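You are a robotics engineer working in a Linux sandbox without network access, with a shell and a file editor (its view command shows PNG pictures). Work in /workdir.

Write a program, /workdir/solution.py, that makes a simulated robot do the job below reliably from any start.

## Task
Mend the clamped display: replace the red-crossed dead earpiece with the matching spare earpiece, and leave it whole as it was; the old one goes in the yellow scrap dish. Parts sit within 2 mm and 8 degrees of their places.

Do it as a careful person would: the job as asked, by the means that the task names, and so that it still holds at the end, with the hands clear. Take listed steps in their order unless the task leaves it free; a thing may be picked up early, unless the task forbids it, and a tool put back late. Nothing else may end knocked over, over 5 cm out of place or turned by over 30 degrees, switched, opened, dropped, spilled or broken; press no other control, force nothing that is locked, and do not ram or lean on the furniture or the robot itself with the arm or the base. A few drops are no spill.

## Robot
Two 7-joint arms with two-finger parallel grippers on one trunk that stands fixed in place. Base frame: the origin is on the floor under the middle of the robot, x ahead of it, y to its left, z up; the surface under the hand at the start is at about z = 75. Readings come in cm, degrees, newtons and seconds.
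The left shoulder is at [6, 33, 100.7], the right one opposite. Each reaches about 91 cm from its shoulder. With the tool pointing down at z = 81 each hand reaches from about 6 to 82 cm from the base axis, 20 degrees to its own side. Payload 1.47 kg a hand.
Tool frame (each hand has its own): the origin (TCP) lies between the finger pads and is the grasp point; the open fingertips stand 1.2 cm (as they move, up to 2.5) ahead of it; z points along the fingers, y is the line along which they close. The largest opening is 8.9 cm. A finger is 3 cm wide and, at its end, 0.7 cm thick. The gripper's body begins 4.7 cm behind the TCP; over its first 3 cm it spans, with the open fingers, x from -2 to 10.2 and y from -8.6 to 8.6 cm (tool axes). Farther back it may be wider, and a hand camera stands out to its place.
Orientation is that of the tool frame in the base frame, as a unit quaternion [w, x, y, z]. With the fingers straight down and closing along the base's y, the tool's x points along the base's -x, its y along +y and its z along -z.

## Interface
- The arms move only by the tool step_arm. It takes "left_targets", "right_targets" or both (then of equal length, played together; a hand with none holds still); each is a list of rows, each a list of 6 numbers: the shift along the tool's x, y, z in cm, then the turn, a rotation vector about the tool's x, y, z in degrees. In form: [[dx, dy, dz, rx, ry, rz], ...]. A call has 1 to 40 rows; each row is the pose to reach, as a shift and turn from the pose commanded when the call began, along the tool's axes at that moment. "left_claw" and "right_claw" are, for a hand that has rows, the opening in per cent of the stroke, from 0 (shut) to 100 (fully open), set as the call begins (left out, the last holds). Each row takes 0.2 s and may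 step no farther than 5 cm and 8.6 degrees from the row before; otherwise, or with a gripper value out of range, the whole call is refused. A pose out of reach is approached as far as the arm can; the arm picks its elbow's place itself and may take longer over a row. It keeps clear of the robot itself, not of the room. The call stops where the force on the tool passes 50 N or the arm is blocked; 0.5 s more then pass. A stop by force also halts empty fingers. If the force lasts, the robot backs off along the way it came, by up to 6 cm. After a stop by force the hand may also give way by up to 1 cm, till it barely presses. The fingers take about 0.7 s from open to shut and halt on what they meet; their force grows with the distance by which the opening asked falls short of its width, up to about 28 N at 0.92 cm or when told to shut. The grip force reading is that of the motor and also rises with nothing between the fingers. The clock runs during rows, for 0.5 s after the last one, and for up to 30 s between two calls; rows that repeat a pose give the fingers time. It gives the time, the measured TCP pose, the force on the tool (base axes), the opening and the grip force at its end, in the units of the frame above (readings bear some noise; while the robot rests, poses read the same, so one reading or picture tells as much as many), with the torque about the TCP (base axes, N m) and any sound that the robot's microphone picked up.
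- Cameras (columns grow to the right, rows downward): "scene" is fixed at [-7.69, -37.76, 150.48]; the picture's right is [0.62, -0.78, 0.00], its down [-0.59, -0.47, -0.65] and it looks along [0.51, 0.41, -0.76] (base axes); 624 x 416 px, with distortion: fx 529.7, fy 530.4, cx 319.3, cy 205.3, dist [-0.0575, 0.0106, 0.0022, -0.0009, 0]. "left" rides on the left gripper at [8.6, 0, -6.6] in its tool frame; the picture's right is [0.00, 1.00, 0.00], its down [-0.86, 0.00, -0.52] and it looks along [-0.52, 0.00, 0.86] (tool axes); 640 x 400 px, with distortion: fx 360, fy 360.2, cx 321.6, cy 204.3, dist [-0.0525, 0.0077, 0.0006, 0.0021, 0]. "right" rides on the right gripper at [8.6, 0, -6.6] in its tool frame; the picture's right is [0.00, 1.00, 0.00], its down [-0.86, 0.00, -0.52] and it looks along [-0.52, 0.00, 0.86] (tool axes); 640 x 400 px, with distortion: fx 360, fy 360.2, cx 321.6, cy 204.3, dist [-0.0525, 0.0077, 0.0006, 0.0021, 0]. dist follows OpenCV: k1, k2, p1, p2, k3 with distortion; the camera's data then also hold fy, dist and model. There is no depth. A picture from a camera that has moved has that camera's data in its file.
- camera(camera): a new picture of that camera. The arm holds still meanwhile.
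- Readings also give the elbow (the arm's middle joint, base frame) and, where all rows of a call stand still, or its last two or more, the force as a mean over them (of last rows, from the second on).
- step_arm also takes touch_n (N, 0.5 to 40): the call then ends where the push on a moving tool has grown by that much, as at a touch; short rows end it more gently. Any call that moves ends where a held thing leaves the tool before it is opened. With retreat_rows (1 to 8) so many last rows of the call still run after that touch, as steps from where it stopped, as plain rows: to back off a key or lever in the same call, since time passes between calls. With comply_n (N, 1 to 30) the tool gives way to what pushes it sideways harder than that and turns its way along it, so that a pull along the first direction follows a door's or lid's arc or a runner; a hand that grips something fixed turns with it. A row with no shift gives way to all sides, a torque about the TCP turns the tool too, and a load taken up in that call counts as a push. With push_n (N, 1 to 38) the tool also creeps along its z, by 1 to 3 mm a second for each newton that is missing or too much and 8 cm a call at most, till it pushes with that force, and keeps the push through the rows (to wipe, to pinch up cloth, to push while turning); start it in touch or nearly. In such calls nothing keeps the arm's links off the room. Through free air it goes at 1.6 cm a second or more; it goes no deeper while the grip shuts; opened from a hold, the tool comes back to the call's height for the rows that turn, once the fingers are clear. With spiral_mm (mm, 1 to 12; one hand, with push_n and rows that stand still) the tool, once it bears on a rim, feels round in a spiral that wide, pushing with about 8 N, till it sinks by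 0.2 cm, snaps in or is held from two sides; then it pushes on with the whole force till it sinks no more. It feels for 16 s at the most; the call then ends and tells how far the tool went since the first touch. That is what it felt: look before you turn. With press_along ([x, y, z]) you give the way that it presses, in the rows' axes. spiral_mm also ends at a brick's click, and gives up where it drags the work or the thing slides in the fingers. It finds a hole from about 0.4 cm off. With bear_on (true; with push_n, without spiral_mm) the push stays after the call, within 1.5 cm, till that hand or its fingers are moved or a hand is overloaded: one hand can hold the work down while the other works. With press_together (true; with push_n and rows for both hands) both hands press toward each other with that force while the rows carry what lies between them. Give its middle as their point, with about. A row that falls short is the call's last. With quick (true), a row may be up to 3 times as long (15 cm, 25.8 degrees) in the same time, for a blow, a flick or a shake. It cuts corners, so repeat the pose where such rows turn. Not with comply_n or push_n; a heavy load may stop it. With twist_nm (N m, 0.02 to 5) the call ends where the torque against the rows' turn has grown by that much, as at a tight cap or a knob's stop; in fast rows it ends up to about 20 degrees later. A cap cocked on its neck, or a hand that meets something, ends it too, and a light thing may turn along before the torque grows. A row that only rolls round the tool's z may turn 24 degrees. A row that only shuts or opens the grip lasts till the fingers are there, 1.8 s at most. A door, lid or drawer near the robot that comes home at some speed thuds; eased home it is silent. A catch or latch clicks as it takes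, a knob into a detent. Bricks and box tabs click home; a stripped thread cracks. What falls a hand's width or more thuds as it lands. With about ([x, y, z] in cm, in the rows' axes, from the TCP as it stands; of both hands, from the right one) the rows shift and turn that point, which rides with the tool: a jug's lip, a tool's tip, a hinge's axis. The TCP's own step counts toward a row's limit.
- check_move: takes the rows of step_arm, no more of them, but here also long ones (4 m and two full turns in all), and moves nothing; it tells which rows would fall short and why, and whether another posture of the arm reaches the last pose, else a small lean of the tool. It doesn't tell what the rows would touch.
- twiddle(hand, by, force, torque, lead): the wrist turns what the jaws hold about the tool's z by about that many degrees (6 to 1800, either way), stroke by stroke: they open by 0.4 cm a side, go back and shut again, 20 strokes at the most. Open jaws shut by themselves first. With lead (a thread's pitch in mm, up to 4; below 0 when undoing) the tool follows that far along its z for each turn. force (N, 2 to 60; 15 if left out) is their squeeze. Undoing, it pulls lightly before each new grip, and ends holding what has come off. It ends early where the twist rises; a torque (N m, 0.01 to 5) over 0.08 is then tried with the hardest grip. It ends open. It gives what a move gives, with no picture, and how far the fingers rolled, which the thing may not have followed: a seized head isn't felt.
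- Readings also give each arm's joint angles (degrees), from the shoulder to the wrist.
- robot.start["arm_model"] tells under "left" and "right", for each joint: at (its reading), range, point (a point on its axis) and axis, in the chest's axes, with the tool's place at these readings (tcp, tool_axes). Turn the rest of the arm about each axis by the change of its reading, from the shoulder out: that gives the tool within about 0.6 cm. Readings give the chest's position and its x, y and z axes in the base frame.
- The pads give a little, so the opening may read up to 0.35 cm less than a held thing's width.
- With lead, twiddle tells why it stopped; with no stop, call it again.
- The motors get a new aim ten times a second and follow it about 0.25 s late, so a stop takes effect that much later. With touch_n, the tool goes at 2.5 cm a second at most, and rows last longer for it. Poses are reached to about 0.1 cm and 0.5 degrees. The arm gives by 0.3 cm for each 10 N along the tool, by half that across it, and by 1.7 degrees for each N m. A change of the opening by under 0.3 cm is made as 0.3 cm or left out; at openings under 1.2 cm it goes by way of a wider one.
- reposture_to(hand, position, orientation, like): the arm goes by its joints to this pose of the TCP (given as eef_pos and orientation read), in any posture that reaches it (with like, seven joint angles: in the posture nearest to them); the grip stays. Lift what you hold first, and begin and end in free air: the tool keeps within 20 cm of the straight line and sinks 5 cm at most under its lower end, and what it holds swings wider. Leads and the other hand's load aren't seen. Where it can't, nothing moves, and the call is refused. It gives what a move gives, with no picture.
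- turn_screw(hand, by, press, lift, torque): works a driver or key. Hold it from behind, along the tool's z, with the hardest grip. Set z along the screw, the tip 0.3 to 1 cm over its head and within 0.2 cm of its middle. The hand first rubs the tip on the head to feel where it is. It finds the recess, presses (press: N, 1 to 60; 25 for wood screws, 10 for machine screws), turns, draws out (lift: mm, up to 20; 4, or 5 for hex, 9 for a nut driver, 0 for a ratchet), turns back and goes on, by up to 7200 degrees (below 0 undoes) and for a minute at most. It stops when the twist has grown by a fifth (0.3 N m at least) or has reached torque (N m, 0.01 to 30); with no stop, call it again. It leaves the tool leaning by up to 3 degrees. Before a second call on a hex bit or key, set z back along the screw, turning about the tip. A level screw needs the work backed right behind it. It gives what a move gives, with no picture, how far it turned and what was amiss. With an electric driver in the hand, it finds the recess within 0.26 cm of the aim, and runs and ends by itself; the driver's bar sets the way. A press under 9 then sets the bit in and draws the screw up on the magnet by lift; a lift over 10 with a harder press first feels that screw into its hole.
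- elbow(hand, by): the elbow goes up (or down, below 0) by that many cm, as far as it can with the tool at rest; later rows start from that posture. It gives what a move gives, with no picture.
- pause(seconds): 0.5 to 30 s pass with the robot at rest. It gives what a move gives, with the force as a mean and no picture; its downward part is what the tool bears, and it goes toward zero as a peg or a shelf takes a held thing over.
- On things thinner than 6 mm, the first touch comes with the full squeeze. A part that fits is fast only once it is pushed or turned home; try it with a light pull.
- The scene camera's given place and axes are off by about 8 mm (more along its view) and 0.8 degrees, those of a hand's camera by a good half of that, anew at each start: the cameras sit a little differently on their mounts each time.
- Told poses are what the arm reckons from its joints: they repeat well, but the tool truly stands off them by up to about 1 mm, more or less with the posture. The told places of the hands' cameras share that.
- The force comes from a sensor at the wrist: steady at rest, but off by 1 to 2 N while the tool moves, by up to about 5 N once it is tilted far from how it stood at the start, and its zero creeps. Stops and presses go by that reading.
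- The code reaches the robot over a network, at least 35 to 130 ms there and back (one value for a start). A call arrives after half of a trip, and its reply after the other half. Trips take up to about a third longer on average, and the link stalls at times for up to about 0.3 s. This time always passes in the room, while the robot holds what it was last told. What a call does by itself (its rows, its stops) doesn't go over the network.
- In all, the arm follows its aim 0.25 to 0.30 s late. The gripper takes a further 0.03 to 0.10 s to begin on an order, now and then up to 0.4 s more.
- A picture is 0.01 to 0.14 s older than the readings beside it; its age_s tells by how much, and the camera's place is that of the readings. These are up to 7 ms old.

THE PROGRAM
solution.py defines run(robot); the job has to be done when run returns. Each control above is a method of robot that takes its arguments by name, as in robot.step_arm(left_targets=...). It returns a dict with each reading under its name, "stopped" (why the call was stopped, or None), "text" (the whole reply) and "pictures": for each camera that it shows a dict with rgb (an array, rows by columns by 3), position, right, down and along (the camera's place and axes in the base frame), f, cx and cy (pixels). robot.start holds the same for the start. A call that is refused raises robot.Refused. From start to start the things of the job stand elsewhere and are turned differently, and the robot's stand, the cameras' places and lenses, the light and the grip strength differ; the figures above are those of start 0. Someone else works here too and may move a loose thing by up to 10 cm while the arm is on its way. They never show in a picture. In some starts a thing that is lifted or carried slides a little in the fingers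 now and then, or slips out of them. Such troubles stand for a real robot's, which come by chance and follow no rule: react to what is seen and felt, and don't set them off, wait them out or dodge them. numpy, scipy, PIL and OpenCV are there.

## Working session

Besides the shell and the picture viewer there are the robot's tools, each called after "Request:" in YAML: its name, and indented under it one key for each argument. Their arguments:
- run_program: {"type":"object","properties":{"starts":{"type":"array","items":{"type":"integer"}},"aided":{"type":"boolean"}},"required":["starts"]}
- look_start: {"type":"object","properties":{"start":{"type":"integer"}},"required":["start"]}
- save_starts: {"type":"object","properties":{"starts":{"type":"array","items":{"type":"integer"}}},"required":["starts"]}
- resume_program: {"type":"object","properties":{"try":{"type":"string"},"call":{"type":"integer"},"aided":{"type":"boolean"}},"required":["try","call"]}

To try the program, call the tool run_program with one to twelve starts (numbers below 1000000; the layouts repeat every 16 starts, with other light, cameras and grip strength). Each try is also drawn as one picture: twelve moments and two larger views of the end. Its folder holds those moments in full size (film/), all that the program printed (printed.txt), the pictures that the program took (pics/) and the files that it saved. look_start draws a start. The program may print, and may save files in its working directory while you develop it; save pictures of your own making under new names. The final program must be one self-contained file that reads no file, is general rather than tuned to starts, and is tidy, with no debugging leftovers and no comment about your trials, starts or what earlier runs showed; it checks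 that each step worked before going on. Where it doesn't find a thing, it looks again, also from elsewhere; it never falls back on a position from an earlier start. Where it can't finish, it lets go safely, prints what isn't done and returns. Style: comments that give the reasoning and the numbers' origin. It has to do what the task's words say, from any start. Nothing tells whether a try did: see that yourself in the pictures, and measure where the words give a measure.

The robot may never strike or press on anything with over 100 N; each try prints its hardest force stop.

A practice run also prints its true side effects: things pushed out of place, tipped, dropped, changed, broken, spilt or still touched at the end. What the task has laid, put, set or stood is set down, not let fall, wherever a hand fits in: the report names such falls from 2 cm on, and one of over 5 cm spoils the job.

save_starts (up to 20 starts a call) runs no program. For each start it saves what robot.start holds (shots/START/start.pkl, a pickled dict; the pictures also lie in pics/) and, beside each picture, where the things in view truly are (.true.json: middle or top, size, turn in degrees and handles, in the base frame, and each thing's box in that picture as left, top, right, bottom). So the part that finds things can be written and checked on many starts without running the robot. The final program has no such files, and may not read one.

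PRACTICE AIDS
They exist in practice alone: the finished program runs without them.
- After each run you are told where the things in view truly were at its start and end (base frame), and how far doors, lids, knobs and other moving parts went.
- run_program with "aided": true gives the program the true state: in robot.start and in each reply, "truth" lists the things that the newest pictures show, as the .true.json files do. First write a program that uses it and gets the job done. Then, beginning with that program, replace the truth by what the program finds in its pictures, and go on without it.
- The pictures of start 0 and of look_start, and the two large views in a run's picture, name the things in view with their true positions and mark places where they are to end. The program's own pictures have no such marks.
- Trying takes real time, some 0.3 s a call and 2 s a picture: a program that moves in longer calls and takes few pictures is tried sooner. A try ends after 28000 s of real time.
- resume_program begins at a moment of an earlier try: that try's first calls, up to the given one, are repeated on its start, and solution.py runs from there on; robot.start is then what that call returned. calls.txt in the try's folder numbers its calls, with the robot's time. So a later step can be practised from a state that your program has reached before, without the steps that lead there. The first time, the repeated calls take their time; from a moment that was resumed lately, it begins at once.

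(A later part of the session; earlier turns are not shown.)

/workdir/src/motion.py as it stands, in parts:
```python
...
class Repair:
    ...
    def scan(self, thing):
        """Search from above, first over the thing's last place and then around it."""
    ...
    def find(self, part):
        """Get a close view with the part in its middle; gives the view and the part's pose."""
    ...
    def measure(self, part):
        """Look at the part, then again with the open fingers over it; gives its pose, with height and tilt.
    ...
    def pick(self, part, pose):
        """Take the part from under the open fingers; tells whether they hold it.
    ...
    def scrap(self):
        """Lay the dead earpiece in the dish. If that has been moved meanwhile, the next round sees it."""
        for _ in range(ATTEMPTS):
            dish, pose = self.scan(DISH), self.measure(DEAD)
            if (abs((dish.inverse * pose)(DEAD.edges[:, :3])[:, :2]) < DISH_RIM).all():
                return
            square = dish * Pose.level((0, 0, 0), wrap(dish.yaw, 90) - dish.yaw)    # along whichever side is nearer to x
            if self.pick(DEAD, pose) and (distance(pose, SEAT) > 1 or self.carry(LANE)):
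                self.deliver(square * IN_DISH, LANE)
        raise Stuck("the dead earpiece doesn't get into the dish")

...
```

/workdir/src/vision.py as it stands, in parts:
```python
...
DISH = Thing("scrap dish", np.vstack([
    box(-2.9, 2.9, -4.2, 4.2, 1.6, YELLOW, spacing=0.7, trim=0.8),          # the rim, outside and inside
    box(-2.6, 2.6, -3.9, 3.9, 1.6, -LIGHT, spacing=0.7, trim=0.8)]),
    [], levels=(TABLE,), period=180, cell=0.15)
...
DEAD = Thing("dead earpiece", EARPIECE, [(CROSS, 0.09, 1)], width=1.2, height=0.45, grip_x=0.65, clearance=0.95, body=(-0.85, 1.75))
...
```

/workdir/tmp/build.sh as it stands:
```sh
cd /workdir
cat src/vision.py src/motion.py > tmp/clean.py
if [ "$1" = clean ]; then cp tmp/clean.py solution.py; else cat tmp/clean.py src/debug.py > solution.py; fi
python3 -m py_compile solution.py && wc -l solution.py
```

```bash
cd /workdir; python3 - <<'EOF'
p='src/motion.py'; s=open(p).read()
def rep(a,b):
    global s
    assert s.count(a)==1,(s.count(a),a)
    s=s.replace(a,b)
rep('''            dish, pose = self.scan(DISH), self.measure(DEAD)
''','''            dish, (_, pose) = self.scan(DISH), self.find(DEAD)
''')
rep('''            if self.pick(DEAD, pose) and (distance''','''            if self.pick(DEAD, self.measure(DEAD)) and (distance''')
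open(p,'w').write(s)
EOF
bash tmp/build.sh
```

```text
826 solution.py
```

Request:
run_program:
  starts: [32,33,34,35,36,37,38,39,40,41,42,43]

```text
start 32: the program ran to its end; ended at 315 s after 236 calls; force stops 0; side effects: none; picture: runs/018_start32/film.png
truly, at the start (base frame, cm): matching spare earpiece middle [33.3, -7.1, 76.2], turned -100.0 degrees; earpiece bracket middle [43.2, -8.0, 77.1], turned -90.0 degrees; red-crossed dead earpiece middle [44.4, -9.0, 76.9], turned -90.0 degrees; yellow scrap dish top [36.3, -26.7, 75.4], turned -69.0 degrees; test button middle [54.5, 12.5, 77.3], slid to -0.0 (shut 0.0, open 0.2); curing button middle [57.0, -34.0, 81.3], slid to -0.0 (shut 0.0, open 0.2); glue brush middle [52.0, 3.8, 75.4], turned -90.0 degrees; speaker tester middle [57.5, 15.5, 76.3], turned -90.0 degrees; charging pad middle [59.5, 3.2, 75.5], turned -90.0 degrees; cleaner lid middle [63.3, -13.5, 86.7], turned to -0.0 degrees (shut 0.0, open 105.0); heat dial middle [55.3, 26.4, 77.9], turned to 0.0 degrees (shut 0.0, open 180.0); logic board middle [53.5, -6.0, 75.1], turned -86.0 degrees; yellow scrap dish middle [36.3, -26.7, 75.8], turned -69.0 degrees; slim earpiece speaker middle [71.3, 8.9, 75.6], turned -80.0 degrees; broad spare earpiece middle [34.1, -1.5, 76.2], turned -100.0 degrees; curing box middle [63.5, -30.5, 78.1], turned -90.0 degrees
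truly, at the end (base frame, cm): matching spare earpiece middle [44.4, -9.0, 76.9], turned -90.0 degrees; earpiece bracket middle [43.2, -8.0, 77.1], turned -90.0 degrees; red-crossed dead earpiece middle [36.4, -26.6, 75.6], turned -68.0 degrees; yellow scrap dish top [36.3, -26.7, 75.4], turned -69.0 degrees; broad spare earpiece middle [34.1, -1.5, 76.2], turned -100.0 degrees; narrow spare earpiece middle [32.5, -12.1, 76.2], turned -100.0 degrees; red spares mat middle [32.8, -8.8, 75.5], turned -100.0 degrees; logic board middle [53.5, -6.0, 75.1], turned -86.0 degrees; logic board middle [53.5, -13.5, 75.1], turned -95.0 degrees; cleaner lid middle [63.3, -13.5, 86.7], turned to -0.0 degrees (shut 0.0, open 105.0); glue pot lid middle [53.8, -20.3, 76.6], turned -90.0 degrees; glue brush middle [52.0, 3.8, 75.4], turned -90.0 degrees; cleaner start button middle [57.6, -18.5, 78.3], slid to -0.0 (shut 0.0, open 0.2); ultraviolet glue pot middle [53.8, -20.3, 75.9], turned -90.0 degrees; ultrasonic cleaner middle [63.5, -13.5, 80.7], turned -90.0 degrees; charging pad middle [59.5, 3.2, 75.5], turned -90.0 degrees
truly, parts that move: test button slides from 0 (shut) to 2 (open) mm: -0 at the start, -0 to -0 on the way, -0 at the end; curing button slides from 0 (shut) to 2 (open) mm: -0 at the start, -0 to -0 on the way, -0 at the end; cleaner lid turns from 0 (shut) to 105 (open) degrees: -0 at the start, -0 to -0 on the way, -0 at the end; heat dial turns from 0 (shut) to 180 (open) degrees: 0 at the start, 0 to 0 on the way, 0 at the end; curing drawer slides from 0 (shut) to 150 (open) mm: 0 at the start, 0 to 0 on the way, 0 at the end; cleaner start button slides from 0 (shut) to 2 (open) mm: -0 at the start, -0 to -0 on the way, -0 at the end; heating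 plate switch turns from -9 (shut) to 9 (open) degrees: -9 at the start, -9 to -9 on the way, -9 at the end; swabs drawer slides from 0 (shut) to 95 (open) mm: 0 at the start, 0 to 0 on the way, 0 at the end
The earpiece is replaced.

start 33: the program ran to its end; ended at 231 s after 160 calls; force stops 0; side effects: none; picture: runs/018_start33/film.png
truly, at the start (base frame, cm): matching spare earpiece middle [31.9, -1.2, 76.2], turned -85.0 degrees; earpiece bracket middle [43.2, -3.0, 77.1], turned -90.0 degrees; red-crossed dead earpiece middle [44.4, -4.0, 76.9], turned -90.0 degrees; yellow scrap dish top [34.1, -29.4, 75.4], turned -79.0 degrees; curing button middle [57.0, -29.0, 81.3], slid to -0.0 (shut 0.0, open 0.2); glue pot lid middle [53.8, -15.3, 76.6], turned -90.0 degrees; test button middle [54.5, 17.5, 77.3], slid to -0.0 (shut 0.0, open 0.2); curing drawer middle [60.4, -25.5, 76.5], slid to 0.0 (shut 0.0, open 15.0); curing box middle [63.5, -25.5, 78.1], turned -90.0 degrees; yellow scrap dish middle [34.1, -29.4, 75.8], turned -79.0 degrees; cleaner lid middle [63.3, -8.5, 86.7], turned to -0.0 degrees (shut 0.0, open 105.0); glue brush middle [52.0, 8.8, 75.4], turned -90.0 degrees; cleaner start button middle [57.6, -13.5, 78.3], slid to -0.0 (shut 0.0, open 0.2); ultraviolet glue pot middle [53.8, -15.3, 75.9], turned -90.0 degrees; broad spare earpiece middle [31.2, 4.4, 76.2], turned -85.0 degrees; charging pad middle [59.5, 8.2, 75.5], turned -90.0 degrees
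truly, at the end (base frame, cm): matching spare earpiece middle [44.4, -4.0, 76.9], turned -90.0 degrees; earpiece bracket middle [43.2, -3.0, 77.1], turned -90.0 degrees; red-crossed dead earpiece middle [34.1, -29.3, 75.6], turned -78.0 degrees; narrow spare earpiece middle [32.4, -6.3, 76.2], turned -85.0 degrees; logic board middle [53.5, -1.0, 75.1], turned -86.0 degrees; red spares mat middle [31.9, -3.1, 75.5], turned -85.0 degrees; logic board middle [53.5, -8.5, 75.1], turned -95.0 degrees; cleaner lid middle [63.3, -8.5, 86.7], turned to -0.0 degrees (shut 0.0, open 105.0); broad spare earpiece middle [31.2, 4.4, 76.2], turned -85.0 degrees; glue pot lid middle [53.8, -15.3, 76.6], turned -90.0 degrees; cleaner start button middle [57.6, -13.5, 78.3], slid to -0.0 (shut 0.0, open 0.2); glue brush middle [52.0, 8.8, 75.4], turned -90.0 degrees; ultraviolet glue pot middle [53.8, -15.3, 75.9], turned -90.0 degrees; ultrasonic cleaner middle [63.5, -8.5, 80.7], turned -90.0 degrees; charging pad middle [59.5, 8.2, 75.5], turned -90.0 degrees; test button middle [54.5, 17.5, 77.3], slid to -0.0 (shut 0.0, open 0.2)
truly, parts that move: curing button slides from 0 (shut) to 2 (open) mm: -0 at the start, -0 to -0 on the way, -0 at the end; test button slides from 0 (shut) to 2 (open) mm: -0 at the start, -0 to -0 on the way, -0 at the end; curing drawer slides from 0 (shut) to 150 (open) mm: 0 at the start, 0 to 0 on the way, 0 at the end; cleaner lid turns from 0 (shut) to 105 (open) degrees: -0 at the start, -0 to -0 on the way, -0 at the end; cleaner start button slides from 0 (shut) to 2 (open) mm: -0 at the start, -0 to -0 on the way, -0 at the end; heat dial turns from 0 (shut) to 180 (open) degrees: 0 at the start, 0 to 0 on the way, 0 at the end
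The earpiece is replaced.

start 34: the program ran to its end; ended at 233 s after 162 calls; force stops 0; side effects: none; picture: runs/018_start34/film.png
truly, at the start (base frame, cm): matching spare earpiece middle [43.3, -15.5, 76.2], turned -86.0 degrees; selfie camera middle [52.4, -13.0, 77.0], turned -90.0 degrees; earpiece bracket middle [53.2, -13.0, 77.1], turned -90.0 degrees; red-crossed dead earpiece middle [54.4, -14.0, 76.9], turned -90.0 degrees; yellow scrap dish top [49.2, -41.2, 75.4], turned -112.0 degrees; yellow scrap dish middle [49.2, -41.2, 75.8], turned -112.0 degrees; curing button middle [67.0, -39.0, 81.3], slid to -0.0 (shut 0.0, open 0.2); broad spare earpiece middle [42.7, -9.9, 76.2], turned -86.0 degrees; glue brush middle [62.0, -1.2, 75.4], turned -90.0 degrees; red spares mat middle [43.3, -17.3, 75.5], turned -86.0 degrees; test button middle [64.5, 7.5, 77.3], slid to -0.0 (shut 0.0, open 0.2); narrow spare earpiece middle [43.7, -20.6, 76.2], turned -86.0 degrees; glue pot lid middle [63.8, -25.3, 76.6], turned -90.0 degrees; logic board middle [63.5, -11.0, 75.1], turned -86.0 degrees; curing drawer middle [70.4, -35.5, 76.5], slid to 0.0 (shut 0.0, open 15.0); yellow microfibre cloth middle [69.8, -51.2, 75.1], its own corners [[61.6, -43.3, 75.1], [61.9, -59.0, 75.1], [77.6, -59.0, 75.1], [77.3, -43.2, 75.1]], 100% lying open
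truly, at the end (base frame, cm): matching spare earpiece middle [54.5, -14.0, 76.9], turned -90.0 degrees; earpiece bracket middle [53.2, -13.0, 77.1], turned -90.0 degrees; red-crossed dead earpiece middle [49.1, -41.3, 75.6], turned -112.0 degrees; yellow scrap dish top [49.2, -41.2, 75.4], turned -112.0 degrees; broad spare earpiece middle [42.7, -9.9, 76.2], turned -86.0 degrees; logic board middle [63.5, -11.0, 75.1], turned -86.0 degrees; red spares mat middle [43.3, -17.3, 75.5], turned -86.0 degrees; narrow spare earpiece middle [43.7, -20.6, 76.2], turned -86.0 degrees; logic board middle [63.5, -18.5, 75.1], turned -95.0 degrees; cleaner lid middle [73.3, -18.5, 86.7], turned to -0.0 degrees (shut 0.0, open 105.0); glue pot lid middle [63.8, -25.3, 76.6], turned -90.0 degrees; glue brush middle [62.0, -1.2, 75.4], turned -90.0 degrees; cleaner start button middle [67.6, -23.5, 78.3], slid to -0.0 (shut 0.0, open 0.2); ultraviolet glue pot middle [63.8, -25.3, 75.9], turned -90.0 degrees; ultrasonic cleaner middle [73.5, -18.5, 80.7], turned -90.0 degrees; charging pad middle [69.5, -1.8, 75.5], turned -90.0 degrees
truly, parts that move: curing button slides from 0 (shut) to 2 (open) mm: -0 at the start, -0 to -0 on the way, -0 at the end; test button slides from 0 (shut) to 2 (open) mm: -0 at the start, -0 to -0 on the way, -0 at the end; curing drawer slides from 0 (shut) to 150 (open) mm: 0 at the start, 0 to 0 on the way, 0 at the end; cleaner start button slides from 0 (shut) to 2 (open) mm: -0 at the start, -0 to -0 on the way, -0 at the end; cleaner lid turns from 0 (shut) to 105 (open) degrees: -0 at the start, -0 to -0 on the way, -0 at the end
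The earpiece is replaced.

start 35: the program ran to its end; ended at 256 s after 189 calls; force stops 0; side effects: none; picture: runs/018_start35/film.png
truly, at the start (base frame, cm): matching spare earpiece middle [32.8, -0.3, 76.2], turned -92.0 degrees; earpiece bracket middle [43.2, -3.0, 77.1], turned -90.0 degrees; red-crossed dead earpiece middle [44.4, -4.0, 76.9], turned -90.0 degrees; yellow scrap dish top [44.3, -25.4, 75.4], turned -81.0 degrees; test button middle [54.5, 17.5, 77.3], slid to -0.0 (shut 0.0, open 0.2); curing button middle [57.0, -29.0, 81.3], slid to -0.0 (shut 0.0, open 0.2); yellow scrap dish middle [44.3, -25.4, 75.8], turned -81.0 degrees; glue brush middle [52.0, 8.8, 75.4], turned -90.0 degrees; broad spare earpiece middle [32.9, 5.4, 76.2], turned -92.0 degrees; cleaner lid middle [63.3, -8.5, 86.7], turned to -0.0 degrees (shut 0.0, open 105.0); charging pad middle [59.5, 8.2, 75.5], turned -90.0 degrees; logic board middle [53.5, -1.0, 75.1], turned -86.0 degrees; glue pot lid middle [53.8, -15.3, 76.6], turned -90.0 degrees; speaker tester middle [57.5, 20.5, 76.3], turned -90.0 degrees; ultraviolet glue pot middle [53.8, -15.3, 75.9], turned -90.0 degrees; cleaner start button middle [57.6, -13.5, 78.3], slid to -0.0 (shut 0.0, open 0.2)
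truly, at the end (base frame, cm): matching spare earpiece middle [44.4, -4.0, 76.9], turned -91.0 degrees; earpiece bracket middle [43.2, -3.0, 77.1], turned -90.0 degrees; red-crossed dead earpiece middle [44.4, -25.4, 75.6], turned -81.0 degrees; yellow scrap dish top [44.3, -25.4, 75.4], turned -81.0 degrees; narrow spare earpiece middle [32.7, -5.4, 76.2], turned -92.0 degrees; logic board middle [53.5, -1.0, 75.1], turned -86.0 degrees; red spares mat middle [32.6, -2.1, 75.5], turned -92.0 degrees; logic board middle [53.5, -8.5, 75.1], turned -95.0 degrees; broad spare earpiece middle [32.9, 5.4, 76.2], turned -92.0 degrees; cleaner lid middle [63.3, -8.5, 86.7], turned to -0.0 degrees (shut 0.0, open 105.0); glue pot lid middle [53.8, -15.3, 76.6], turned -90.0 degrees; glue brush middle [52.0, 8.8, 75.4], turned -90.0 degrees; cleaner start button middle [57.6, -13.5, 78.3], slid to -0.0 (shut 0.0, open 0.2); ultraviolet glue pot middle [53.8, -15.3, 75.9], turned -90.0 degrees; ultrasonic cleaner middle [63.5, -8.5, 80.7], turned -90.0 degrees; charging pad middle [59.5, 8.2, 75.5], turned -90.0 degrees
truly, parts that move: test button slides from 0 (shut) to 2 (open) mm: -0 at the start, -0 to -0 on the way, -0 at the end; curing button slides from 0 (shut) to 2 (open) mm: -0 at the start, -0 to -0 on the way, -0 at the end; cleaner lid turns from 0 (shut) to 105 (open) degrees: -0 at the start, -0 to -0 on the way, -0 at the end; cleaner start button slides from 0 (shut) to 2 (open) mm: -0 at the start, -0 to -0 on the way, -0 at the end; curing drawer slides from 0 (shut) to 150 (open) mm: 0 at the start, 0 to 0 on the way, 0 at the end; heat dial turns from 0 (shut) to 180 (open) degrees: 0 at the start, 0 to 0 on the way, 0 at the end
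The earpiece is replaced.

start 36: the program ran to its end; ended at 222 s after 164 calls; force stops 0; side effects: none; picture: runs/018_start36/film.png
truly, at the start (base frame, cm): matching spare earpiece middle [32.7, -1.1, 76.2], turned -86.0 degrees; earpiece bracket middle [43.2, -3.0, 77.1], turned -90.0 degrees; red-crossed dead earpiece middle [44.4, -4.0, 76.9], turned -90.0 degrees; yellow scrap dish top [33.3, -26.5, 75.4], turned -111.0 degrees; test button middle [54.5, 17.5, 77.3], slid to -0.0 (shut 0.0, open 0.2); glue brush middle [52.0, 8.8, 75.4], turned -90.0 degrees; broad spare earpiece middle [32.2, 4.5, 76.2], turned -86.0 degrees; speaker tester middle [57.5, 20.5, 76.3], turned -90.0 degrees; charging pad middle [59.5, 8.2, 75.5], turned -90.0 degrees; logic board middle [53.5, -1.0, 75.1], turned -86.0 degrees; cleaner lid middle [63.3, -8.5, 86.7], turned to -0.0 degrees (shut 0.0, open 105.0); yellow scrap dish middle [33.3, -26.5, 75.8], turned -111.0 degrees; heat dial middle [55.3, 31.4, 77.9], turned to 0.0 degrees (shut 0.0, open 180.0); red spares mat middle [32.7, -3.0, 75.5], turned -86.0 degrees; curing button middle [57.0, -29.0, 81.3], slid to -0.0 (shut 0.0, open 0.2); narrow spare earpiece middle [33.1, -6.2, 76.2], turned -86.0 degrees
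truly, at the end (base frame, cm): matching spare earpiece middle [44.4, -4.0, 76.9], turned -90.0 degrees; earpiece bracket middle [43.2, -3.0, 77.1], turned -90.0 degrees; red-crossed dead earpiece middle [33.2, -26.5, 75.6], turned -111.0 degrees; yellow scrap dish top [33.3, -26.5, 75.4], turned -111.0 degrees; narrow spare earpiece middle [33.1, -6.2, 76.2], turned -86.0 degrees; logic board middle [53.5, -1.0, 75.1], turned -86.0 degrees; red spares mat middle [32.7, -3.0, 75.5], turned -86.0 degrees; logic board middle [53.5, -8.5, 75.1], turned -95.0 degrees; cleaner lid middle [63.3, -8.5, 86.7], turned to -0.0 degrees (shut 0.0, open 105.0); broad spare earpiece middle [32.2, 4.5, 76.2], turned -86.0 degrees; glue pot lid middle [53.8, -15.3, 76.6], turned -90.0 degrees; cleaner start button middle [57.6, -13.5, 78.3], slid to -0.0 (shut 0.0, open 0.2); glue brush middle [52.0, 8.8, 75.4], turned -90.0 degrees; ultraviolet glue pot middle [53.8, -15.3, 75.9], turned -90.0 degrees; ultrasonic cleaner middle [63.5, -8.5, 80.7], turned -90.0 degrees; charging pad middle [59.5, 8.2, 75.5], turned -90.0 degrees
truly, parts that move: test button slides from 0 (shut) to 2 (open) mm: -0 at the start, -0 to -0 on the way, -0 at the end; cleaner lid turns from 0 (shut) to 105 (open) degrees: -0 at the start, -0 to -0 on the way, -0 at the end; heat dial turns from 0 (shut) to 180 (open) degrees: 0 at the start, 0 to 0 on the way, 0 at the end; curing button slides from 0 (shut) to 2 (open) mm: -0 at the start, -0 to -0 on the way, -0 at the end; heating plate switch turns from -9 (shut) to 9 (open) degrees: -9 at the start, -9 to -9 on the way, -9 at the end; cleaner start button slides from 0 (shut) to 2 (open) mm: -0 at the start, -0 to -0 on the way, -0 at the end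; curing drawer slides from 0 (shut) to 150 (open) mm: 0 at the start, 0 to 0 on the way, 0 at the end
The earpiece is replaced.

start 37: the program ran to its end; ended at 247 s after 173 calls; force stops 0; side effects: none; picture: runs/018_start37/film.png
truly, at the start (base frame, cm): matching spare earpiece middle [32.8, -13.6, 76.2], turned -96.0 degrees; earpiece bracket middle [43.2, -13.0, 77.1], turned -90.0 degrees; red-crossed dead earpiece middle [44.4, -14.0, 76.9], turned -90.0 degrees; yellow scrap dish top [42.1, -42.3, 75.4], turned -68.0 degrees; yellow scrap dish middle [42.1, -42.3, 75.8], turned -68.0 degrees; curing button middle [57.0, -39.0, 81.3], slid to -0.0 (shut 0.0, open 0.2); cleaner lid middle [63.3, -18.5, 86.7], turned to -0.0 degrees (shut 0.0, open 105.0); glue brush middle [52.0, -1.2, 75.4], turned -90.0 degrees; test button middle [54.5, 7.5, 77.3], slid to -0.0 (shut 0.0, open 0.2); yellow microfibre cloth middle [59.8, -51.2, 75.1], its own corners [[51.6, -43.3, 75.1], [51.9, -59.0, 75.1], [67.6, -59.0, 75.1], [67.3, -43.2, 75.1]], 100% lying open; logic board middle [53.5, -11.0, 75.1], turned -86.0 degrees; broad spare earpiece middle [33.2, -7.9, 76.2], turned -96.0 degrees; charging pad middle [59.5, -1.8, 75.5], turned -90.0 degrees; curing drawer middle [60.4, -35.5, 76.5], slid to 0.0 (shut 0.0, open 15.0); curing box middle [63.5, -35.5, 78.1], turned -90.0 degrees; speaker tester middle [57.5, 10.5, 76.3], turned -90.0 degrees
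truly, at the end (base frame, cm): matching spare earpiece middle [44.4, -14.0, 76.9], turned -90.0 degrees; earpiece bracket middle [43.2, -13.0, 77.1], turned -90.0 degrees; red-crossed dead earpiece middle [41.9, -42.3, 75.6], turned -67.0 degrees; yellow scrap dish top [42.1, -42.3, 75.4], turned -68.0 degrees; broad spare earpiece middle [33.2, -7.9, 76.2], turned -96.0 degrees; logic board middle [53.5, -11.0, 75.1], turned -86.0 degrees; red spares mat middle [32.4, -15.4, 75.5], turned -96.0 degrees; narrow spare earpiece middle [32.3, -18.7, 76.2], turned -96.0 degrees; logic board middle [53.5, -18.5, 75.1], turned -95.0 degrees; cleaner lid middle [63.3, -18.5, 86.7], turned to -0.0 degrees (shut 0.0, open 105.0); glue pot lid middle [53.8, -25.3, 76.6], turned -90.0 degrees; glue brush middle [52.0, -1.2, 75.4], turned -90.0 degrees; cleaner start button middle [57.6, -23.5, 78.3], slid to -0.0 (shut 0.0, open 0.2); ultraviolet glue pot middle [53.8, -25.3, 75.9], turned -90.0 degrees; ultrasonic cleaner middle [63.5, -18.5, 80.7], turned -90.0 degrees; charging pad middle [59.5, -1.8, 75.5], turned -90.0 degrees
truly, parts that move: curing button slides from 0 (shut) to 2 (open) mm: -0 at the start, -0 to -0 on the way, -0 at the end; cleaner lid turns from 0 (shut) to 105 (open) degrees: -0 at the start, -0 to -0 on the way, -0 at the end; test button slides from 0 (shut) to 2 (open) mm: -0 at the start, -0 to -0 on the way, -0 at the end; curing drawer slides from 0 (shut) to 150 (open) mm: 0 at the start, 0 to 0 on the way, 0 at the end; heating plate switch turns from -9 (shut) to 9 (open) degrees: -9 at the start, -9 to -9 on the way, -9 at the end; heat dial turns from 0 (shut) to 180 (open) degrees: 0 at the start, 0 to 0 on the way, 0 at the end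; cleaner start button slides from 0 (shut) to 2 (open) mm: -0 at the start, -0 to -0 on the way, -0 at the end
The earpiece is replaced.

start 38: the program ran to its end; ended at 257 s after 187 calls; force stops 0; side effects: none; picture: runs/018_start38/film.png
truly, at the start (base frame, cm): matching spare earpiece middle [42.3, 0.4, 76.2], turned -85.0 degrees; earpiece bracket middle [53.2, -3.0, 77.1], turned -90.0 degrees; red-crossed dead earpiece middle [54.4, -4.0, 76.9], turned -90.0 degrees; yellow scrap dish top [53.6, -27.6, 75.4], turned -124.0 degrees; curing button middle [67.0, -29.0, 81.3], slid to -0.0 (shut 0.0, open 0.2); broad spare earpiece middle [41.7, 6.0, 76.2], turned -85.0 degrees; yellow scrap dish middle [53.6, -27.6, 75.8], turned -124.0 degrees; red spares mat middle [42.3, -1.4, 75.5], turned -85.0 degrees; narrow spare earpiece middle [42.8, -4.7, 76.2], turned -85.0 degrees; curing drawer middle [70.4, -25.5, 76.5], slid to 0.0 (shut 0.0, open 15.0); curing box middle [73.5, -25.5, 78.1], turned -90.0 degrees; glue brush middle [62.0, 8.8, 75.4], turned -90.0 degrees; glue pot lid middle [63.8, -15.3, 76.6], turned -90.0 degrees; yellow microfibre cloth middle [69.8, -41.2, 75.1], its own corners [[61.6, -33.3, 75.1], [61.9, -49.0, 75.1], [77.6, -49.0, 75.1], [77.3, -33.2, 75.1]], 100% lying open; test button middle [64.5, 17.5, 77.3], slid to -0.0 (shut 0.0, open 0.2); cleaner start button middle [67.6, -13.5, 78.3], slid to -0.0 (shut 0.0, open 0.2)
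truly, at the end (base frame, cm): matching spare earpiece middle [54.5, -4.0, 76.9], turned -90.0 degrees; earpiece bracket middle [53.2, -3.0, 77.1], turned -90.0 degrees; red-crossed dead earpiece middle [53.6, -27.7, 75.6], turned -125.0 degrees; yellow scrap dish top [53.6, -27.6, 75.4], turned -124.0 degrees; narrow spare earpiece middle [42.8, -4.7, 76.2], turned -85.0 degrees; logic board middle [63.5, -1.0, 75.1], turned -86.0 degrees; red spares mat middle [42.3, -1.4, 75.5], turned -85.0 degrees; logic board middle [63.5, -8.5, 75.1], turned -95.0 degrees; cleaner lid middle [73.3, -8.5, 86.7], turned to -0.0 degrees (shut 0.0, open 105.0); broad spare earpiece middle [41.7, 6.0, 76.2], turned -85.0 degrees; glue pot lid middle [63.8, -15.3, 76.6], turned -90.0 degrees; glue brush middle [62.0, 8.8, 75.4], turned -90.0 degrees; cleaner start button middle [67.6, -13.5, 78.3], slid to -0.0 (shut 0.0, open 0.2); ultraviolet glue pot middle [63.8, -15.3, 75.9], turned -90.0 degrees; ultrasonic cleaner middle [73.5, -8.5, 80.7], turned -90.0 degrees; charging pad middle [69.5, 8.2, 75.5], turned -90.0 degrees
truly, parts that move: curing button slides from 0 (shut) to 2 (open) mm: -0 at the start, -0 to -0 on the way, -0 at the end; curing drawer slides from 0 (shut) to 150 (open) mm: 0 at the start, 0 to 0 on the way, 0 at the end; test button slides from 0 (shut) to 2 (open) mm: -0 at the start, -0 to -0 on the way, -0 at the end; cleaner start button slides from 0 (shut) to 2 (open) mm: -0 at the start, -0 to -0 on the way, -0 at the end; cleaner lid turns from 0 (shut) to 105 (open) degrees: -0 at the start, -0 to -0 on the way, -0 at the end; swabs drawer slides from 0 (shut) to 95 (open) mm: 0 at the start, 0 to 0 on the way, 0 at the end
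The earpiece is replaced.

start 39: the program ran to its end; ended at 241 s after 180 calls; force stops 0; side effects: none; picture: runs/018_start39/film.png
truly, at the start (base frame, cm): matching spare earpiece middle [44.0, -0.3, 76.2], turned -92.0 degrees; earpiece bracket middle [53.2, -3.0, 77.1], turned -90.0 degrees; red-crossed dead earpiece middle [54.4, -4.0, 76.9], turned -90.0 degrees; yellow scrap dish top [53.8, -24.0, 75.4], turned -58.0 degrees; curing button middle [67.0, -29.0, 81.3], slid to -0.0 (shut 0.0, open 0.2); yellow scrap dish middle [53.8, -24.0, 75.8], turned -58.0 degrees; broad spare earpiece middle [44.1, 5.4, 76.2], turned -92.0 degrees; red spares mat middle [43.8, -2.1, 75.5], turned -92.0 degrees; narrow spare earpiece middle [43.9, -5.4, 76.2], turned -92.0 degrees; glue pot lid middle [63.8, -15.3, 76.6], turned -90.0 degrees; curing drawer middle [70.4, -25.5, 76.5], slid to 0.0 (shut 0.0, open 15.0); ultraviolet glue pot middle [63.8, -15.3, 75.9], turned -90.0 degrees; yellow microfibre cloth middle [69.8, -41.2, 75.1], its own corners [[61.6, -33.3, 75.1], [61.9, -49.0, 75.1], [77.6, -49.0, 75.1], [77.3, -33.2, 75.1]], 100% lying open; curing box middle [73.5, -25.5, 78.1], turned -90.0 degrees; cleaner start button middle [67.6, -13.5, 78.3], slid to -0.0 (shut 0.0, open 0.2); cleaner lid middle [73.3, -8.5, 86.7], turned to -0.0 degrees (shut 0.0, open 105.0)
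truly, at the end (base frame, cm): matching spare earpiece middle [54.4, -4.0, 76.9], turned -90.0 degrees; earpiece bracket middle [53.2, -3.0, 77.1], turned -90.0 degrees; red-crossed dead earpiece middle [53.5, -23.8, 75.6], turned -61.0 degrees; yellow scrap dish top [53.8, -24.0, 75.4], turned -58.0 degrees; narrow spare earpiece middle [43.9, -5.4, 76.2], turned -92.0 degrees; red spares mat middle [43.8, -2.1, 75.5], turned -92.0 degrees; logic board middle [63.5, -1.0, 75.1], turned -86.0 degrees; broad spare earpiece middle [44.1, 5.4, 76.2], turned -92.0 degrees; logic board middle [63.5, -8.5, 75.1], turned -95.0 degrees; cleaner lid middle [73.3, -8.5, 86.7], turned to -0.0 degrees (shut 0.0, open 105.0); glue pot lid middle [63.8, -15.3, 76.6], turned -90.0 degrees; glue brush middle [62.0, 8.8, 75.4], turned -90.0 degrees; cleaner start button middle [67.6, -13.5, 78.3], slid to -0.0 (shut 0.0, open 0.2); ultraviolet glue pot middle [63.8, -15.3, 75.9], turned -90.0 degrees; ultrasonic cleaner middle [73.5, -8.5, 80.7], turned -90.0 degrees; charging pad middle [69.5, 8.2, 75.5], turned -90.0 degrees
truly, parts that move: curing button slides from 0 (shut) to 2 (open) mm: -0 at the start, -0 to -0 on the way, -0 at the end; curing drawer slides from 0 (shut) to 150 (open) mm: 0 at the start, 0 to 0 on the way, 0 at the end; cleaner start button slides from 0 (shut) to 2 (open) mm: -0 at the start, -0 to -0 on the way, -0 at the end; cleaner lid turns from 0 (shut) to 105 (open) degrees: -0 at the start, -0 to -0 on the way, -0 at the end; test button slides from 0 (shut) to 2 (open) mm: -0 at the start, -0 to -0 on the way, -0 at the end
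The earpiece is replaced.

start 40: the program ran to its end; ended at 211 s after 159 calls; force stops 0; side effects: none; picture: runs/018_start40/film.png
truly, at the start (base frame, cm): matching spare earpiece middle [42.2, -5.1, 76.2], turned -91.0 degrees; earpiece bracket middle [53.2, -3.0, 77.1], turned -90.0 degrees; red-crossed dead earpiece middle [54.4, -4.0, 76.9], turned -90.0 degrees; yellow scrap dish top [55.0, -22.8, 75.4], turned -90.0 degrees; broad spare earpiece middle [42.2, 0.5, 76.2], turned -91.0 degrees; test button middle [64.5, 17.5, 77.3], slid to -0.0 (shut 0.0, open 0.2); glue brush middle [62.0, 8.8, 75.4], turned -90.0 degrees; red spares mat middle [42.1, -7.0, 75.5], turned -91.0 degrees; narrow spare earpiece middle [42.2, -10.2, 76.2], turned -91.0 degrees; yellow scrap dish middle [55.0, -22.8, 75.8], turned -90.0 degrees; speaker tester middle [67.5, 20.5, 76.3], turned -90.0 degrees; logic board middle [63.5, -1.0, 75.1], turned -86.0 degrees; charging pad middle [69.5, 8.2, 75.5], turned -90.0 degrees; heat dial middle [65.3, 31.4, 77.9], turned to 0.0 degrees (shut 0.0, open 180.0); curing button middle [67.0, -29.0, 81.3], slid to -0.0 (shut 0.0, open 0.2); cleaner lid middle [73.3, -8.5, 86.7], turned to -0.0 degrees (shut 0.0, open 105.0)
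truly, at the end (base frame, cm): matching spare earpiece middle [54.4, -4.0, 76.9], turned -90.0 degrees; earpiece bracket middle [53.2, -3.0, 77.1], turned -90.0 degrees; red-crossed dead earpiece middle [54.9, -22.8, 75.6], turned -90.0 degrees; yellow scrap dish top [55.0, -22.8, 75.4], turned -90.0 degrees; broad spare earpiece middle [42.2, 0.5, 76.2], turned -91.0 degrees; logic board middle [63.5, -1.0, 75.1], turned -86.0 degrees; logic board middle [63.5, -8.5, 75.1], turned -95.0 degrees; red spares mat middle [42.1, -7.0, 75.5], turned -91.0 degrees; narrow spare earpiece middle [42.2, -10.2, 76.2], turned -91.0 degrees; cleaner lid middle [73.3, -8.5, 86.7], turned to -0.0 degrees (shut 0.0, open 105.0); glue pot lid middle [63.8, -15.3, 76.6], turned -90.0 degrees; glue brush middle [62.0, 8.8, 75.4], turned -90.0 degrees; cleaner start button middle [67.6, -13.5, 78.3], slid to -0.0 (shut 0.0, open 0.2); ultraviolet glue pot middle [63.8, -15.3, 75.9], turned -90.0 degrees; ultrasonic cleaner middle [73.5, -8.5, 80.7], turned -90.0 degrees; charging pad middle [69.5, 8.2, 75.5], turned -90.0 degrees
truly, parts that move: test button slides from 0 (shut) to 2 (open) mm: -0 at the start, -0 to -0 on the way, -0 at the end; heat dial turns from 0 (shut) to 180 (open) degrees: 0 at the start, 0 to 0 on the way, 0 at the end; curing button slides from 0 (shut) to 2 (open) mm: -0 at the start, -0 to -0 on the way, -0 at the end; cleaner lid turns from 0 (shut) to 105 (open) degrees: -0 at the start, -0 to -0 on the way, -0 at the end; cleaner start button slides from 0 (shut) to 2 (open) mm: -0 at the start, -0 to -0 on the way, -0 at the end; curing drawer slides from 0 (shut) to 150 (open) mm: 0 at the start, 0 to 0 on the way, 0 at the end
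The earpiece is replaced.

start 41: the program ran to its end; ended at 232 s after 169 calls; force stops 0; side effects: none; picture: runs/018_start41/film.png
truly, at the start (base frame, cm): matching spare earpiece middle [37.2, 1.6, 76.2], turned -93.0 degrees; earpiece bracket middle [48.2, -3.0, 77.1], turned -90.0 degrees; red-crossed dead earpiece middle [49.4, -4.0, 76.9], turned -90.0 degrees; yellow scrap dish top [50.1, -25.6, 75.4], turned -65.0 degrees; broad spare earpiece middle [37.4, 7.2, 76.2], turned -93.0 degrees; curing button middle [62.0, -29.0, 81.3], slid to -0.0 (shut 0.0, open 0.2); yellow scrap dish middle [50.1, -25.6, 75.8], turned -65.0 degrees; red spares mat middle [37.0, -0.3, 75.5], turned -93.0 degrees; narrow spare earpiece middle [37.0, -3.5, 76.2], turned -93.0 degrees; glue pot lid middle [58.8, -15.3, 76.6], turned -90.0 degrees; glue brush middle [57.0, 8.8, 75.4], turned -90.0 degrees; curing drawer middle [65.4, -25.5, 76.5], slid to 0.0 (shut 0.0, open 15.0); ultraviolet glue pot middle [58.8, -15.3, 75.9], turned -90.0 degrees; curing box middle [68.5, -25.5, 78.1], turned -90.0 degrees; test button middle [59.5, 17.5, 77.3], slid to -0.0 (shut 0.0, open 0.2); cleaner start button middle [62.6, -13.5, 78.3], slid to -0.0 (shut 0.0, open 0.2)
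truly, at the end (base frame, cm): matching spare earpiece middle [49.5, -4.0, 76.9], turned -90.0 degrees; earpiece bracket middle [48.2, -3.0, 77.1], turned -90.0 degrees; red-crossed dead earpiece middle [50.3, -26.1, 75.6], turned -64.0 degrees; yellow scrap dish top [50.1, -25.6, 75.4], turned -65.0 degrees; narrow spare earpiece middle [37.0, -3.5, 76.2], turned -93.0 degrees; logic board middle [58.5, -1.0, 75.1], turned -86.0 degrees; red spares mat middle [37.0, -0.3, 75.5], turned -93.0 degrees; logic board middle [58.5, -8.5, 75.1], turned -95.0 degrees; cleaner lid middle [68.3, -8.5, 86.7], turned to -0.0 degrees (shut 0.0, open 105.0); broad spare earpiece middle [37.4, 7.2, 76.2], turned -93.0 degrees; glue pot lid middle [58.8, -15.3, 76.6], turned -90.0 degrees; glue brush middle [57.0, 8.8, 75.4], turned -90.0 degrees; cleaner start button middle [62.6, -13.5, 78.3], slid to -0.0 (shut 0.0, open 0.2); ultraviolet glue pot middle [58.8, -15.3, 75.9], turned -90.0 degrees; ultrasonic cleaner middle [68.5, -8.5, 80.7], turned -90.0 degrees; charging pad middle [64.5, 8.2, 75.5], turned -90.0 degrees
truly, parts that move: curing button slides from 0 (shut) to 2 (open) mm: -0 at the start, -0 to -0 on the way, -0 at the end; curing drawer slides from 0 (shut) to 150 (open) mm: 0 at the start, 0 to 0 on the way, 0 at the end; test button slides from 0 (shut) to 2 (open) mm: -0 at the start, -0 to -0 on the way, -0 at the end; cleaner start button slides from 0 (shut) to 2 (open) mm: -0 at the start, -0 to -0 on the way, -0 at the end; cleaner lid turns from 0 (shut) to 105 (open) degrees: -0 at the start, -0 to -0 on the way, -0 at the end; heat dial turns from 0 (shut) to 180 (open) degrees: 0 at the start, 0 to 0 on the way, 0 at the end
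The earpiece is replaced.

start 42: the program ran to its end; ended at 250 s after 172 calls; force stops 0; side effects: none; picture: runs/018_start42/film.png
truly, at the start (base frame, cm): matching spare earpiece middle [32.9, -9.3, 76.2], turned -91.0 degrees; earpiece bracket middle [43.2, -8.0, 77.1], turned -90.0 degrees; red-crossed dead earpiece middle [44.4, -9.0, 76.9], turned -90.0 degrees; yellow scrap dish top [38.6, -29.1, 75.4], turned -65.0 degrees; cleaner lid middle [63.3, -13.5, 86.7], turned to -0.0 degrees (shut 0.0, open 105.0); glue brush middle [52.0, 3.8, 75.4], turned -90.0 degrees; test button middle [54.5, 12.5, 77.3], slid to -0.0 (shut 0.0, open 0.2); logic board middle [53.5, -6.0, 75.1], turned -86.0 degrees; curing button middle [57.0, -34.0, 81.3], slid to -0.0 (shut 0.0, open 0.2); broad spare earpiece middle [32.8, -3.6, 76.2], turned -91.0 degrees; charging pad middle [59.5, 3.2, 75.5], turned -90.0 degrees; speaker tester middle [57.5, 15.5, 76.3], turned -90.0 degrees; logic board middle [53.5, -13.5, 75.1], turned -95.0 degrees; yellow scrap dish middle [38.6, -29.1, 75.8], turned -65.0 degrees; ultrasonic cleaner middle [63.5, -13.5, 80.7], turned -90.0 degrees; red spares mat middle [32.7, -11.1, 75.5], turned -91.0 degrees
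truly, at the end (base frame, cm): matching spare earpiece middle [44.4, -9.0, 76.9], turned -91.0 degrees; earpiece bracket middle [43.2, -8.0, 77.1], turned -90.0 degrees; red-crossed dead earpiece middle [38.6, -29.1, 75.6], turned -64.0 degrees; yellow scrap dish top [38.6, -29.1, 75.4], turned -65.0 degrees; broad spare earpiece middle [32.8, -3.6, 76.2], turned -91.0 degrees; logic board middle [53.5, -6.0, 75.1], turned -86.0 degrees; narrow spare earpiece middle [32.9, -14.4, 76.2], turned -91.0 degrees; red spares mat middle [32.7, -11.1, 75.5], turned -91.0 degrees; logic board middle [53.5, -13.5, 75.1], turned -95.0 degrees; cleaner lid middle [63.3, -13.5, 86.7], turned to -0.0 degrees (shut 0.0, open 105.0); glue pot lid middle [53.8, -20.3, 76.6], turned -90.0 degrees; cleaner start button middle [57.6, -18.5, 78.3], slid to -0.0 (shut 0.0, open 0.2); glue brush middle [52.0, 3.8, 75.4], turned -90.0 degrees; ultraviolet glue pot middle [53.8, -20.3, 75.9], turned -90.0 degrees; ultrasonic cleaner middle [63.5, -13.5, 80.7], turned -90.0 degrees; charging pad middle [59.5, 3.2, 75.5], turned -90.0 degrees
truly, parts that move: cleaner lid turns from 0 (shut) to 105 (open) degrees: -0 at the start, -0 to -0 on the way, -0 at the end; test button slides from 0 (shut) to 2 (open) mm: -0 at the start, -0 to -0 on the way, -0 at the end; curing button slides from 0 (shut) to 2 (open) mm: -0 at the start, -0 to -0 on the way, -0 at the end; curing drawer slides from 0 (shut) to 150 (open) mm: 0 at the start, 0 to 0 on the way, 0 at the end; heat dial turns from 0 (shut) to 180 (open) degrees: 0 at the start, 0 to 0 on the way, 0 at the end; cleaner start button slides from 0 (shut) to 2 (open) mm: -0 at the start, -0 to -0 on the way, -0 at the end
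The earpiece is replaced.

start 43: the program ran to its end; ended at 233 s after 166 calls; force stops 0; side effects: none; picture: runs/018_start43/film.png
truly, at the start (base frame, cm): matching spare earpiece middle [52.2, -2.9, 76.2], turned -92.0 degrees; earpiece bracket middle [63.2, -3.0, 77.1], turned -90.0 degrees; red-crossed dead earpiece middle [64.4, -4.0, 76.9], turned -90.0 degrees; yellow scrap dish top [54.2, -21.7, 75.4], turned -76.0 degrees; broad spare earpiece middle [52.3, 2.8, 76.2], turned -92.0 degrees; red spares mat middle [52.0, -4.7, 75.5], turned -92.0 degrees; narrow spare earpiece middle [52.1, -8.0, 76.2], turned -92.0 degrees; yellow scrap dish middle [54.2, -21.7, 75.8], turned -76.0 degrees; glue brush middle [72.0, 8.8, 75.4], turned -90.0 degrees; test button middle [74.5, 17.5, 77.3], slid to -0.0 (shut 0.0, open 0.2); logic board middle [73.5, -1.0, 75.1], turned -86.0 degrees; speaker tester middle [77.5, 20.5, 76.3], turned -90.0 degrees; heat dial middle [75.3, 31.4, 77.9], turned to 0.0 degrees (shut 0.0, open 180.0); charging pad middle [79.5, 8.2, 75.5], turned -90.0 degrees; logic board middle [73.5, -8.5, 75.1], turned -95.0 degrees
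truly, at the end (base frame, cm): matching spare earpiece middle [64.4, -4.0, 76.9], turned -90.0 degrees; earpiece bracket middle [63.2, -3.0, 77.1], turned -90.0 degrees; red-crossed dead earpiece middle [54.2, -21.6, 75.6], turned -75.0 degrees; yellow scrap dish top [54.2, -21.7, 75.4], turned -76.0 degrees; logic board middle [73.5, -1.0, 75.1], turned -86.0 degrees; narrow spare earpiece middle [52.1, -8.0, 76.2], turned -92.0 degrees; broad spare earpiece middle [52.3, 2.8, 76.2], turned -92.0 degrees; red spares mat middle [52.0, -4.7, 75.5], turned -92.0 degrees; logic board middle [73.5, -8.5, 75.1], turned -95.0 degrees; cleaner lid middle [83.3, -8.5, 86.7], turned to -0.0 degrees (shut 0.0, open 105.0); glue pot lid middle [73.8, -15.3, 76.6], turned -90.0 degrees; glue brush middle [72.0, 8.8, 75.4], turned -90.0 degrees; cleaner start button middle [77.6, -13.5, 78.3], slid to -0.0 (shut 0.0, open 0.2); ultraviolet glue pot middle [73.8, -15.3, 75.9], turned -90.0 degrees; ultrasonic cleaner middle [83.5, -8.5, 80.7], turned -90.0 degrees; charging pad middle [79.5, 8.2, 75.5], turned -90.0 degrees
truly, parts that move: test button slides from 0 (shut) to 2 (open) mm: -0 at the start, -0 to -0 on the way, -0 at the end; heat dial turns from 0 (shut) to 180 (open) degrees: 0 at the start, 0 to 0 on the way, 0 at the end; cleaner start button slides from 0 (shut) to 2 (open) mm: -0 at the start, -0 to -0 on the way, -0 at the end; curing button slides from 0 (shut) to 2 (open) mm: -0 at the start, -0 to -0 on the way, -0 at the end; cleaner lid turns from 0 (shut) to 105 (open) degrees: -0 at the start, -0 to -0 on the way, -0 at the end; curing drawer slides from 0 (shut) to 150 (open) mm: 0 at the start, 0 to 0 on the way, 0 at the end
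The earpiece is replaced.
```

```bash
cd /workdir; python3 tmp/sum.py 'runs/018*'
```

```text
018_start32 picks 11 pics 57 seats ['-0.01,0.02,-0.02', '-0.00,0.01,-0.01', '0.00,-0.00,0.01'] grips ['-0.38', '-0.66', '2.50', '0.02'] low ['cla0.76', 'mpare0.79'] OK
       [scrap] < pick dead earpiece <0.03,-0.03,-0.00 y-0.0 r0.4 p0.1> = False in_han
       [scrap] < pick dead earpiece <0.03,-0.02,-0.01 y0.1 r0.2 p0.1> = False in_hand
       [scrap] < pick dead earpiece <0.03,-0.03,-0.01 y0.1 r0.2 p0.1> = False in_hand
       [scrap] < pick dead earpiece <0.02,-0.02,-0.01 y0.0 r0.1 p0.0> = False in_hand
018_start33 picks 6 pics 37 seats ['0.02,-0.01,-0.02', '0.01,0.03,-0.03', '0.05,-0.01,-0.04'] grips ['-0.58', '2.55', '-0.05'] low ['cla0.81', 'mlfie0.79', 'mcket0.75'] OK
018_start34 picks 6 pics 37 seats ['0.04,0.01,-0.04', '0.00,0.00,-0.02', '0.02,-0.02,-0.03'] grips ['-0.50', '2.48', '0.06'] low ['scr0.88'] OK
018_start35 picks 7 pics 42 seats ['-0.15,0.00,0.13', '-0.00,-0.02,-0.01', '0.04,-0.02,-0.03'] grips ['-0.54', '2.41', '2.63', '-0.08'] low ['scr0.84', 'sel0.87', 'mcket0.79', 'bra0.85'] OK
018_start36 picks 6 pics 38 seats ['-0.01,0.01,-0.00', '0.01,-0.01,-0.02', '0.02,-0.01,-0.01'] grips ['-0.48', '2.59', '0.00'] low ['scr0.88', 'mlfie0.69'] OK
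       [find_clamp] none [0.45 0.36 0.32 0.  ]
018_start37 picks 6 pics 37 seats ['-0.03,-0.02,0.02', '0.04,-0.01,-0.06', '0.02,-0.02,-0.02'] grips ['-0.55', '2.50', '0.01'] low [] OK
018_start38 picks 7 pics 42 seats ['0.01,0.00,-0.01', '-0.00,0.00,-0.01', '0.02,-0.02,-0.01'] grips ['-0.65', '2.55', '2.49', '-0.07'] low ['sel0.87'] OK
018_start39 picks 7 pics 40 seats ['0.01,0.02,-0.01', '0.03,-0.01,-0.04', '0.00,-0.01,0.01'] grips ['-0.45', '-0.60', '2.42', '0.01'] low ['scr0.87', 'mlfie0.79'] OK
       [scrap] SLIP <-0.37,-20.38,0.14 y32.2 r0.1 p-0.3>
018_start40 picks 6 pics 37 seats ['0.01,0.02,-0.01', '0.00,0.01,-0.01', '0.02,-0.01,-0.01'] grips ['-0.53', '2.44', '-0.04'] low ['scr0.89', 'scr0.89', 'scr0.89', 'bra0.88', 'bra0.88'] OK
018_start41 picks 6 pics 37 seats ['-0.02,0.01,0.01', '0.00,-0.01,-0.02', '0.03,-0.01,-0.02'] grips ['-0.61', '2.23', '-0.03'] low ['scr0.86', 'mcket0.75'] OK
018_start42 picks 7 pics 41 seats ['-0.02,0.01,0.03', '0.00,-0.01,-0.02', '0.01,-0.01,0.03'] grips ['-0.50', '2.56', '-0.01'] low ['mpare0.74'] OK
       [scrap] < pick dead earpiece <0.01,-0.01,0.01 y0.9 r0.4 p0.0> = False in_hand 
018_start43 picks 6 pics 37 seats ['0.01,0.02,-0.02', '-0.01,-0.01,-0.01', '0.01,-0.01,0.03'] grips ['-0.48', '2.52', '-0.03'] low ['bra0.88'] OK
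```

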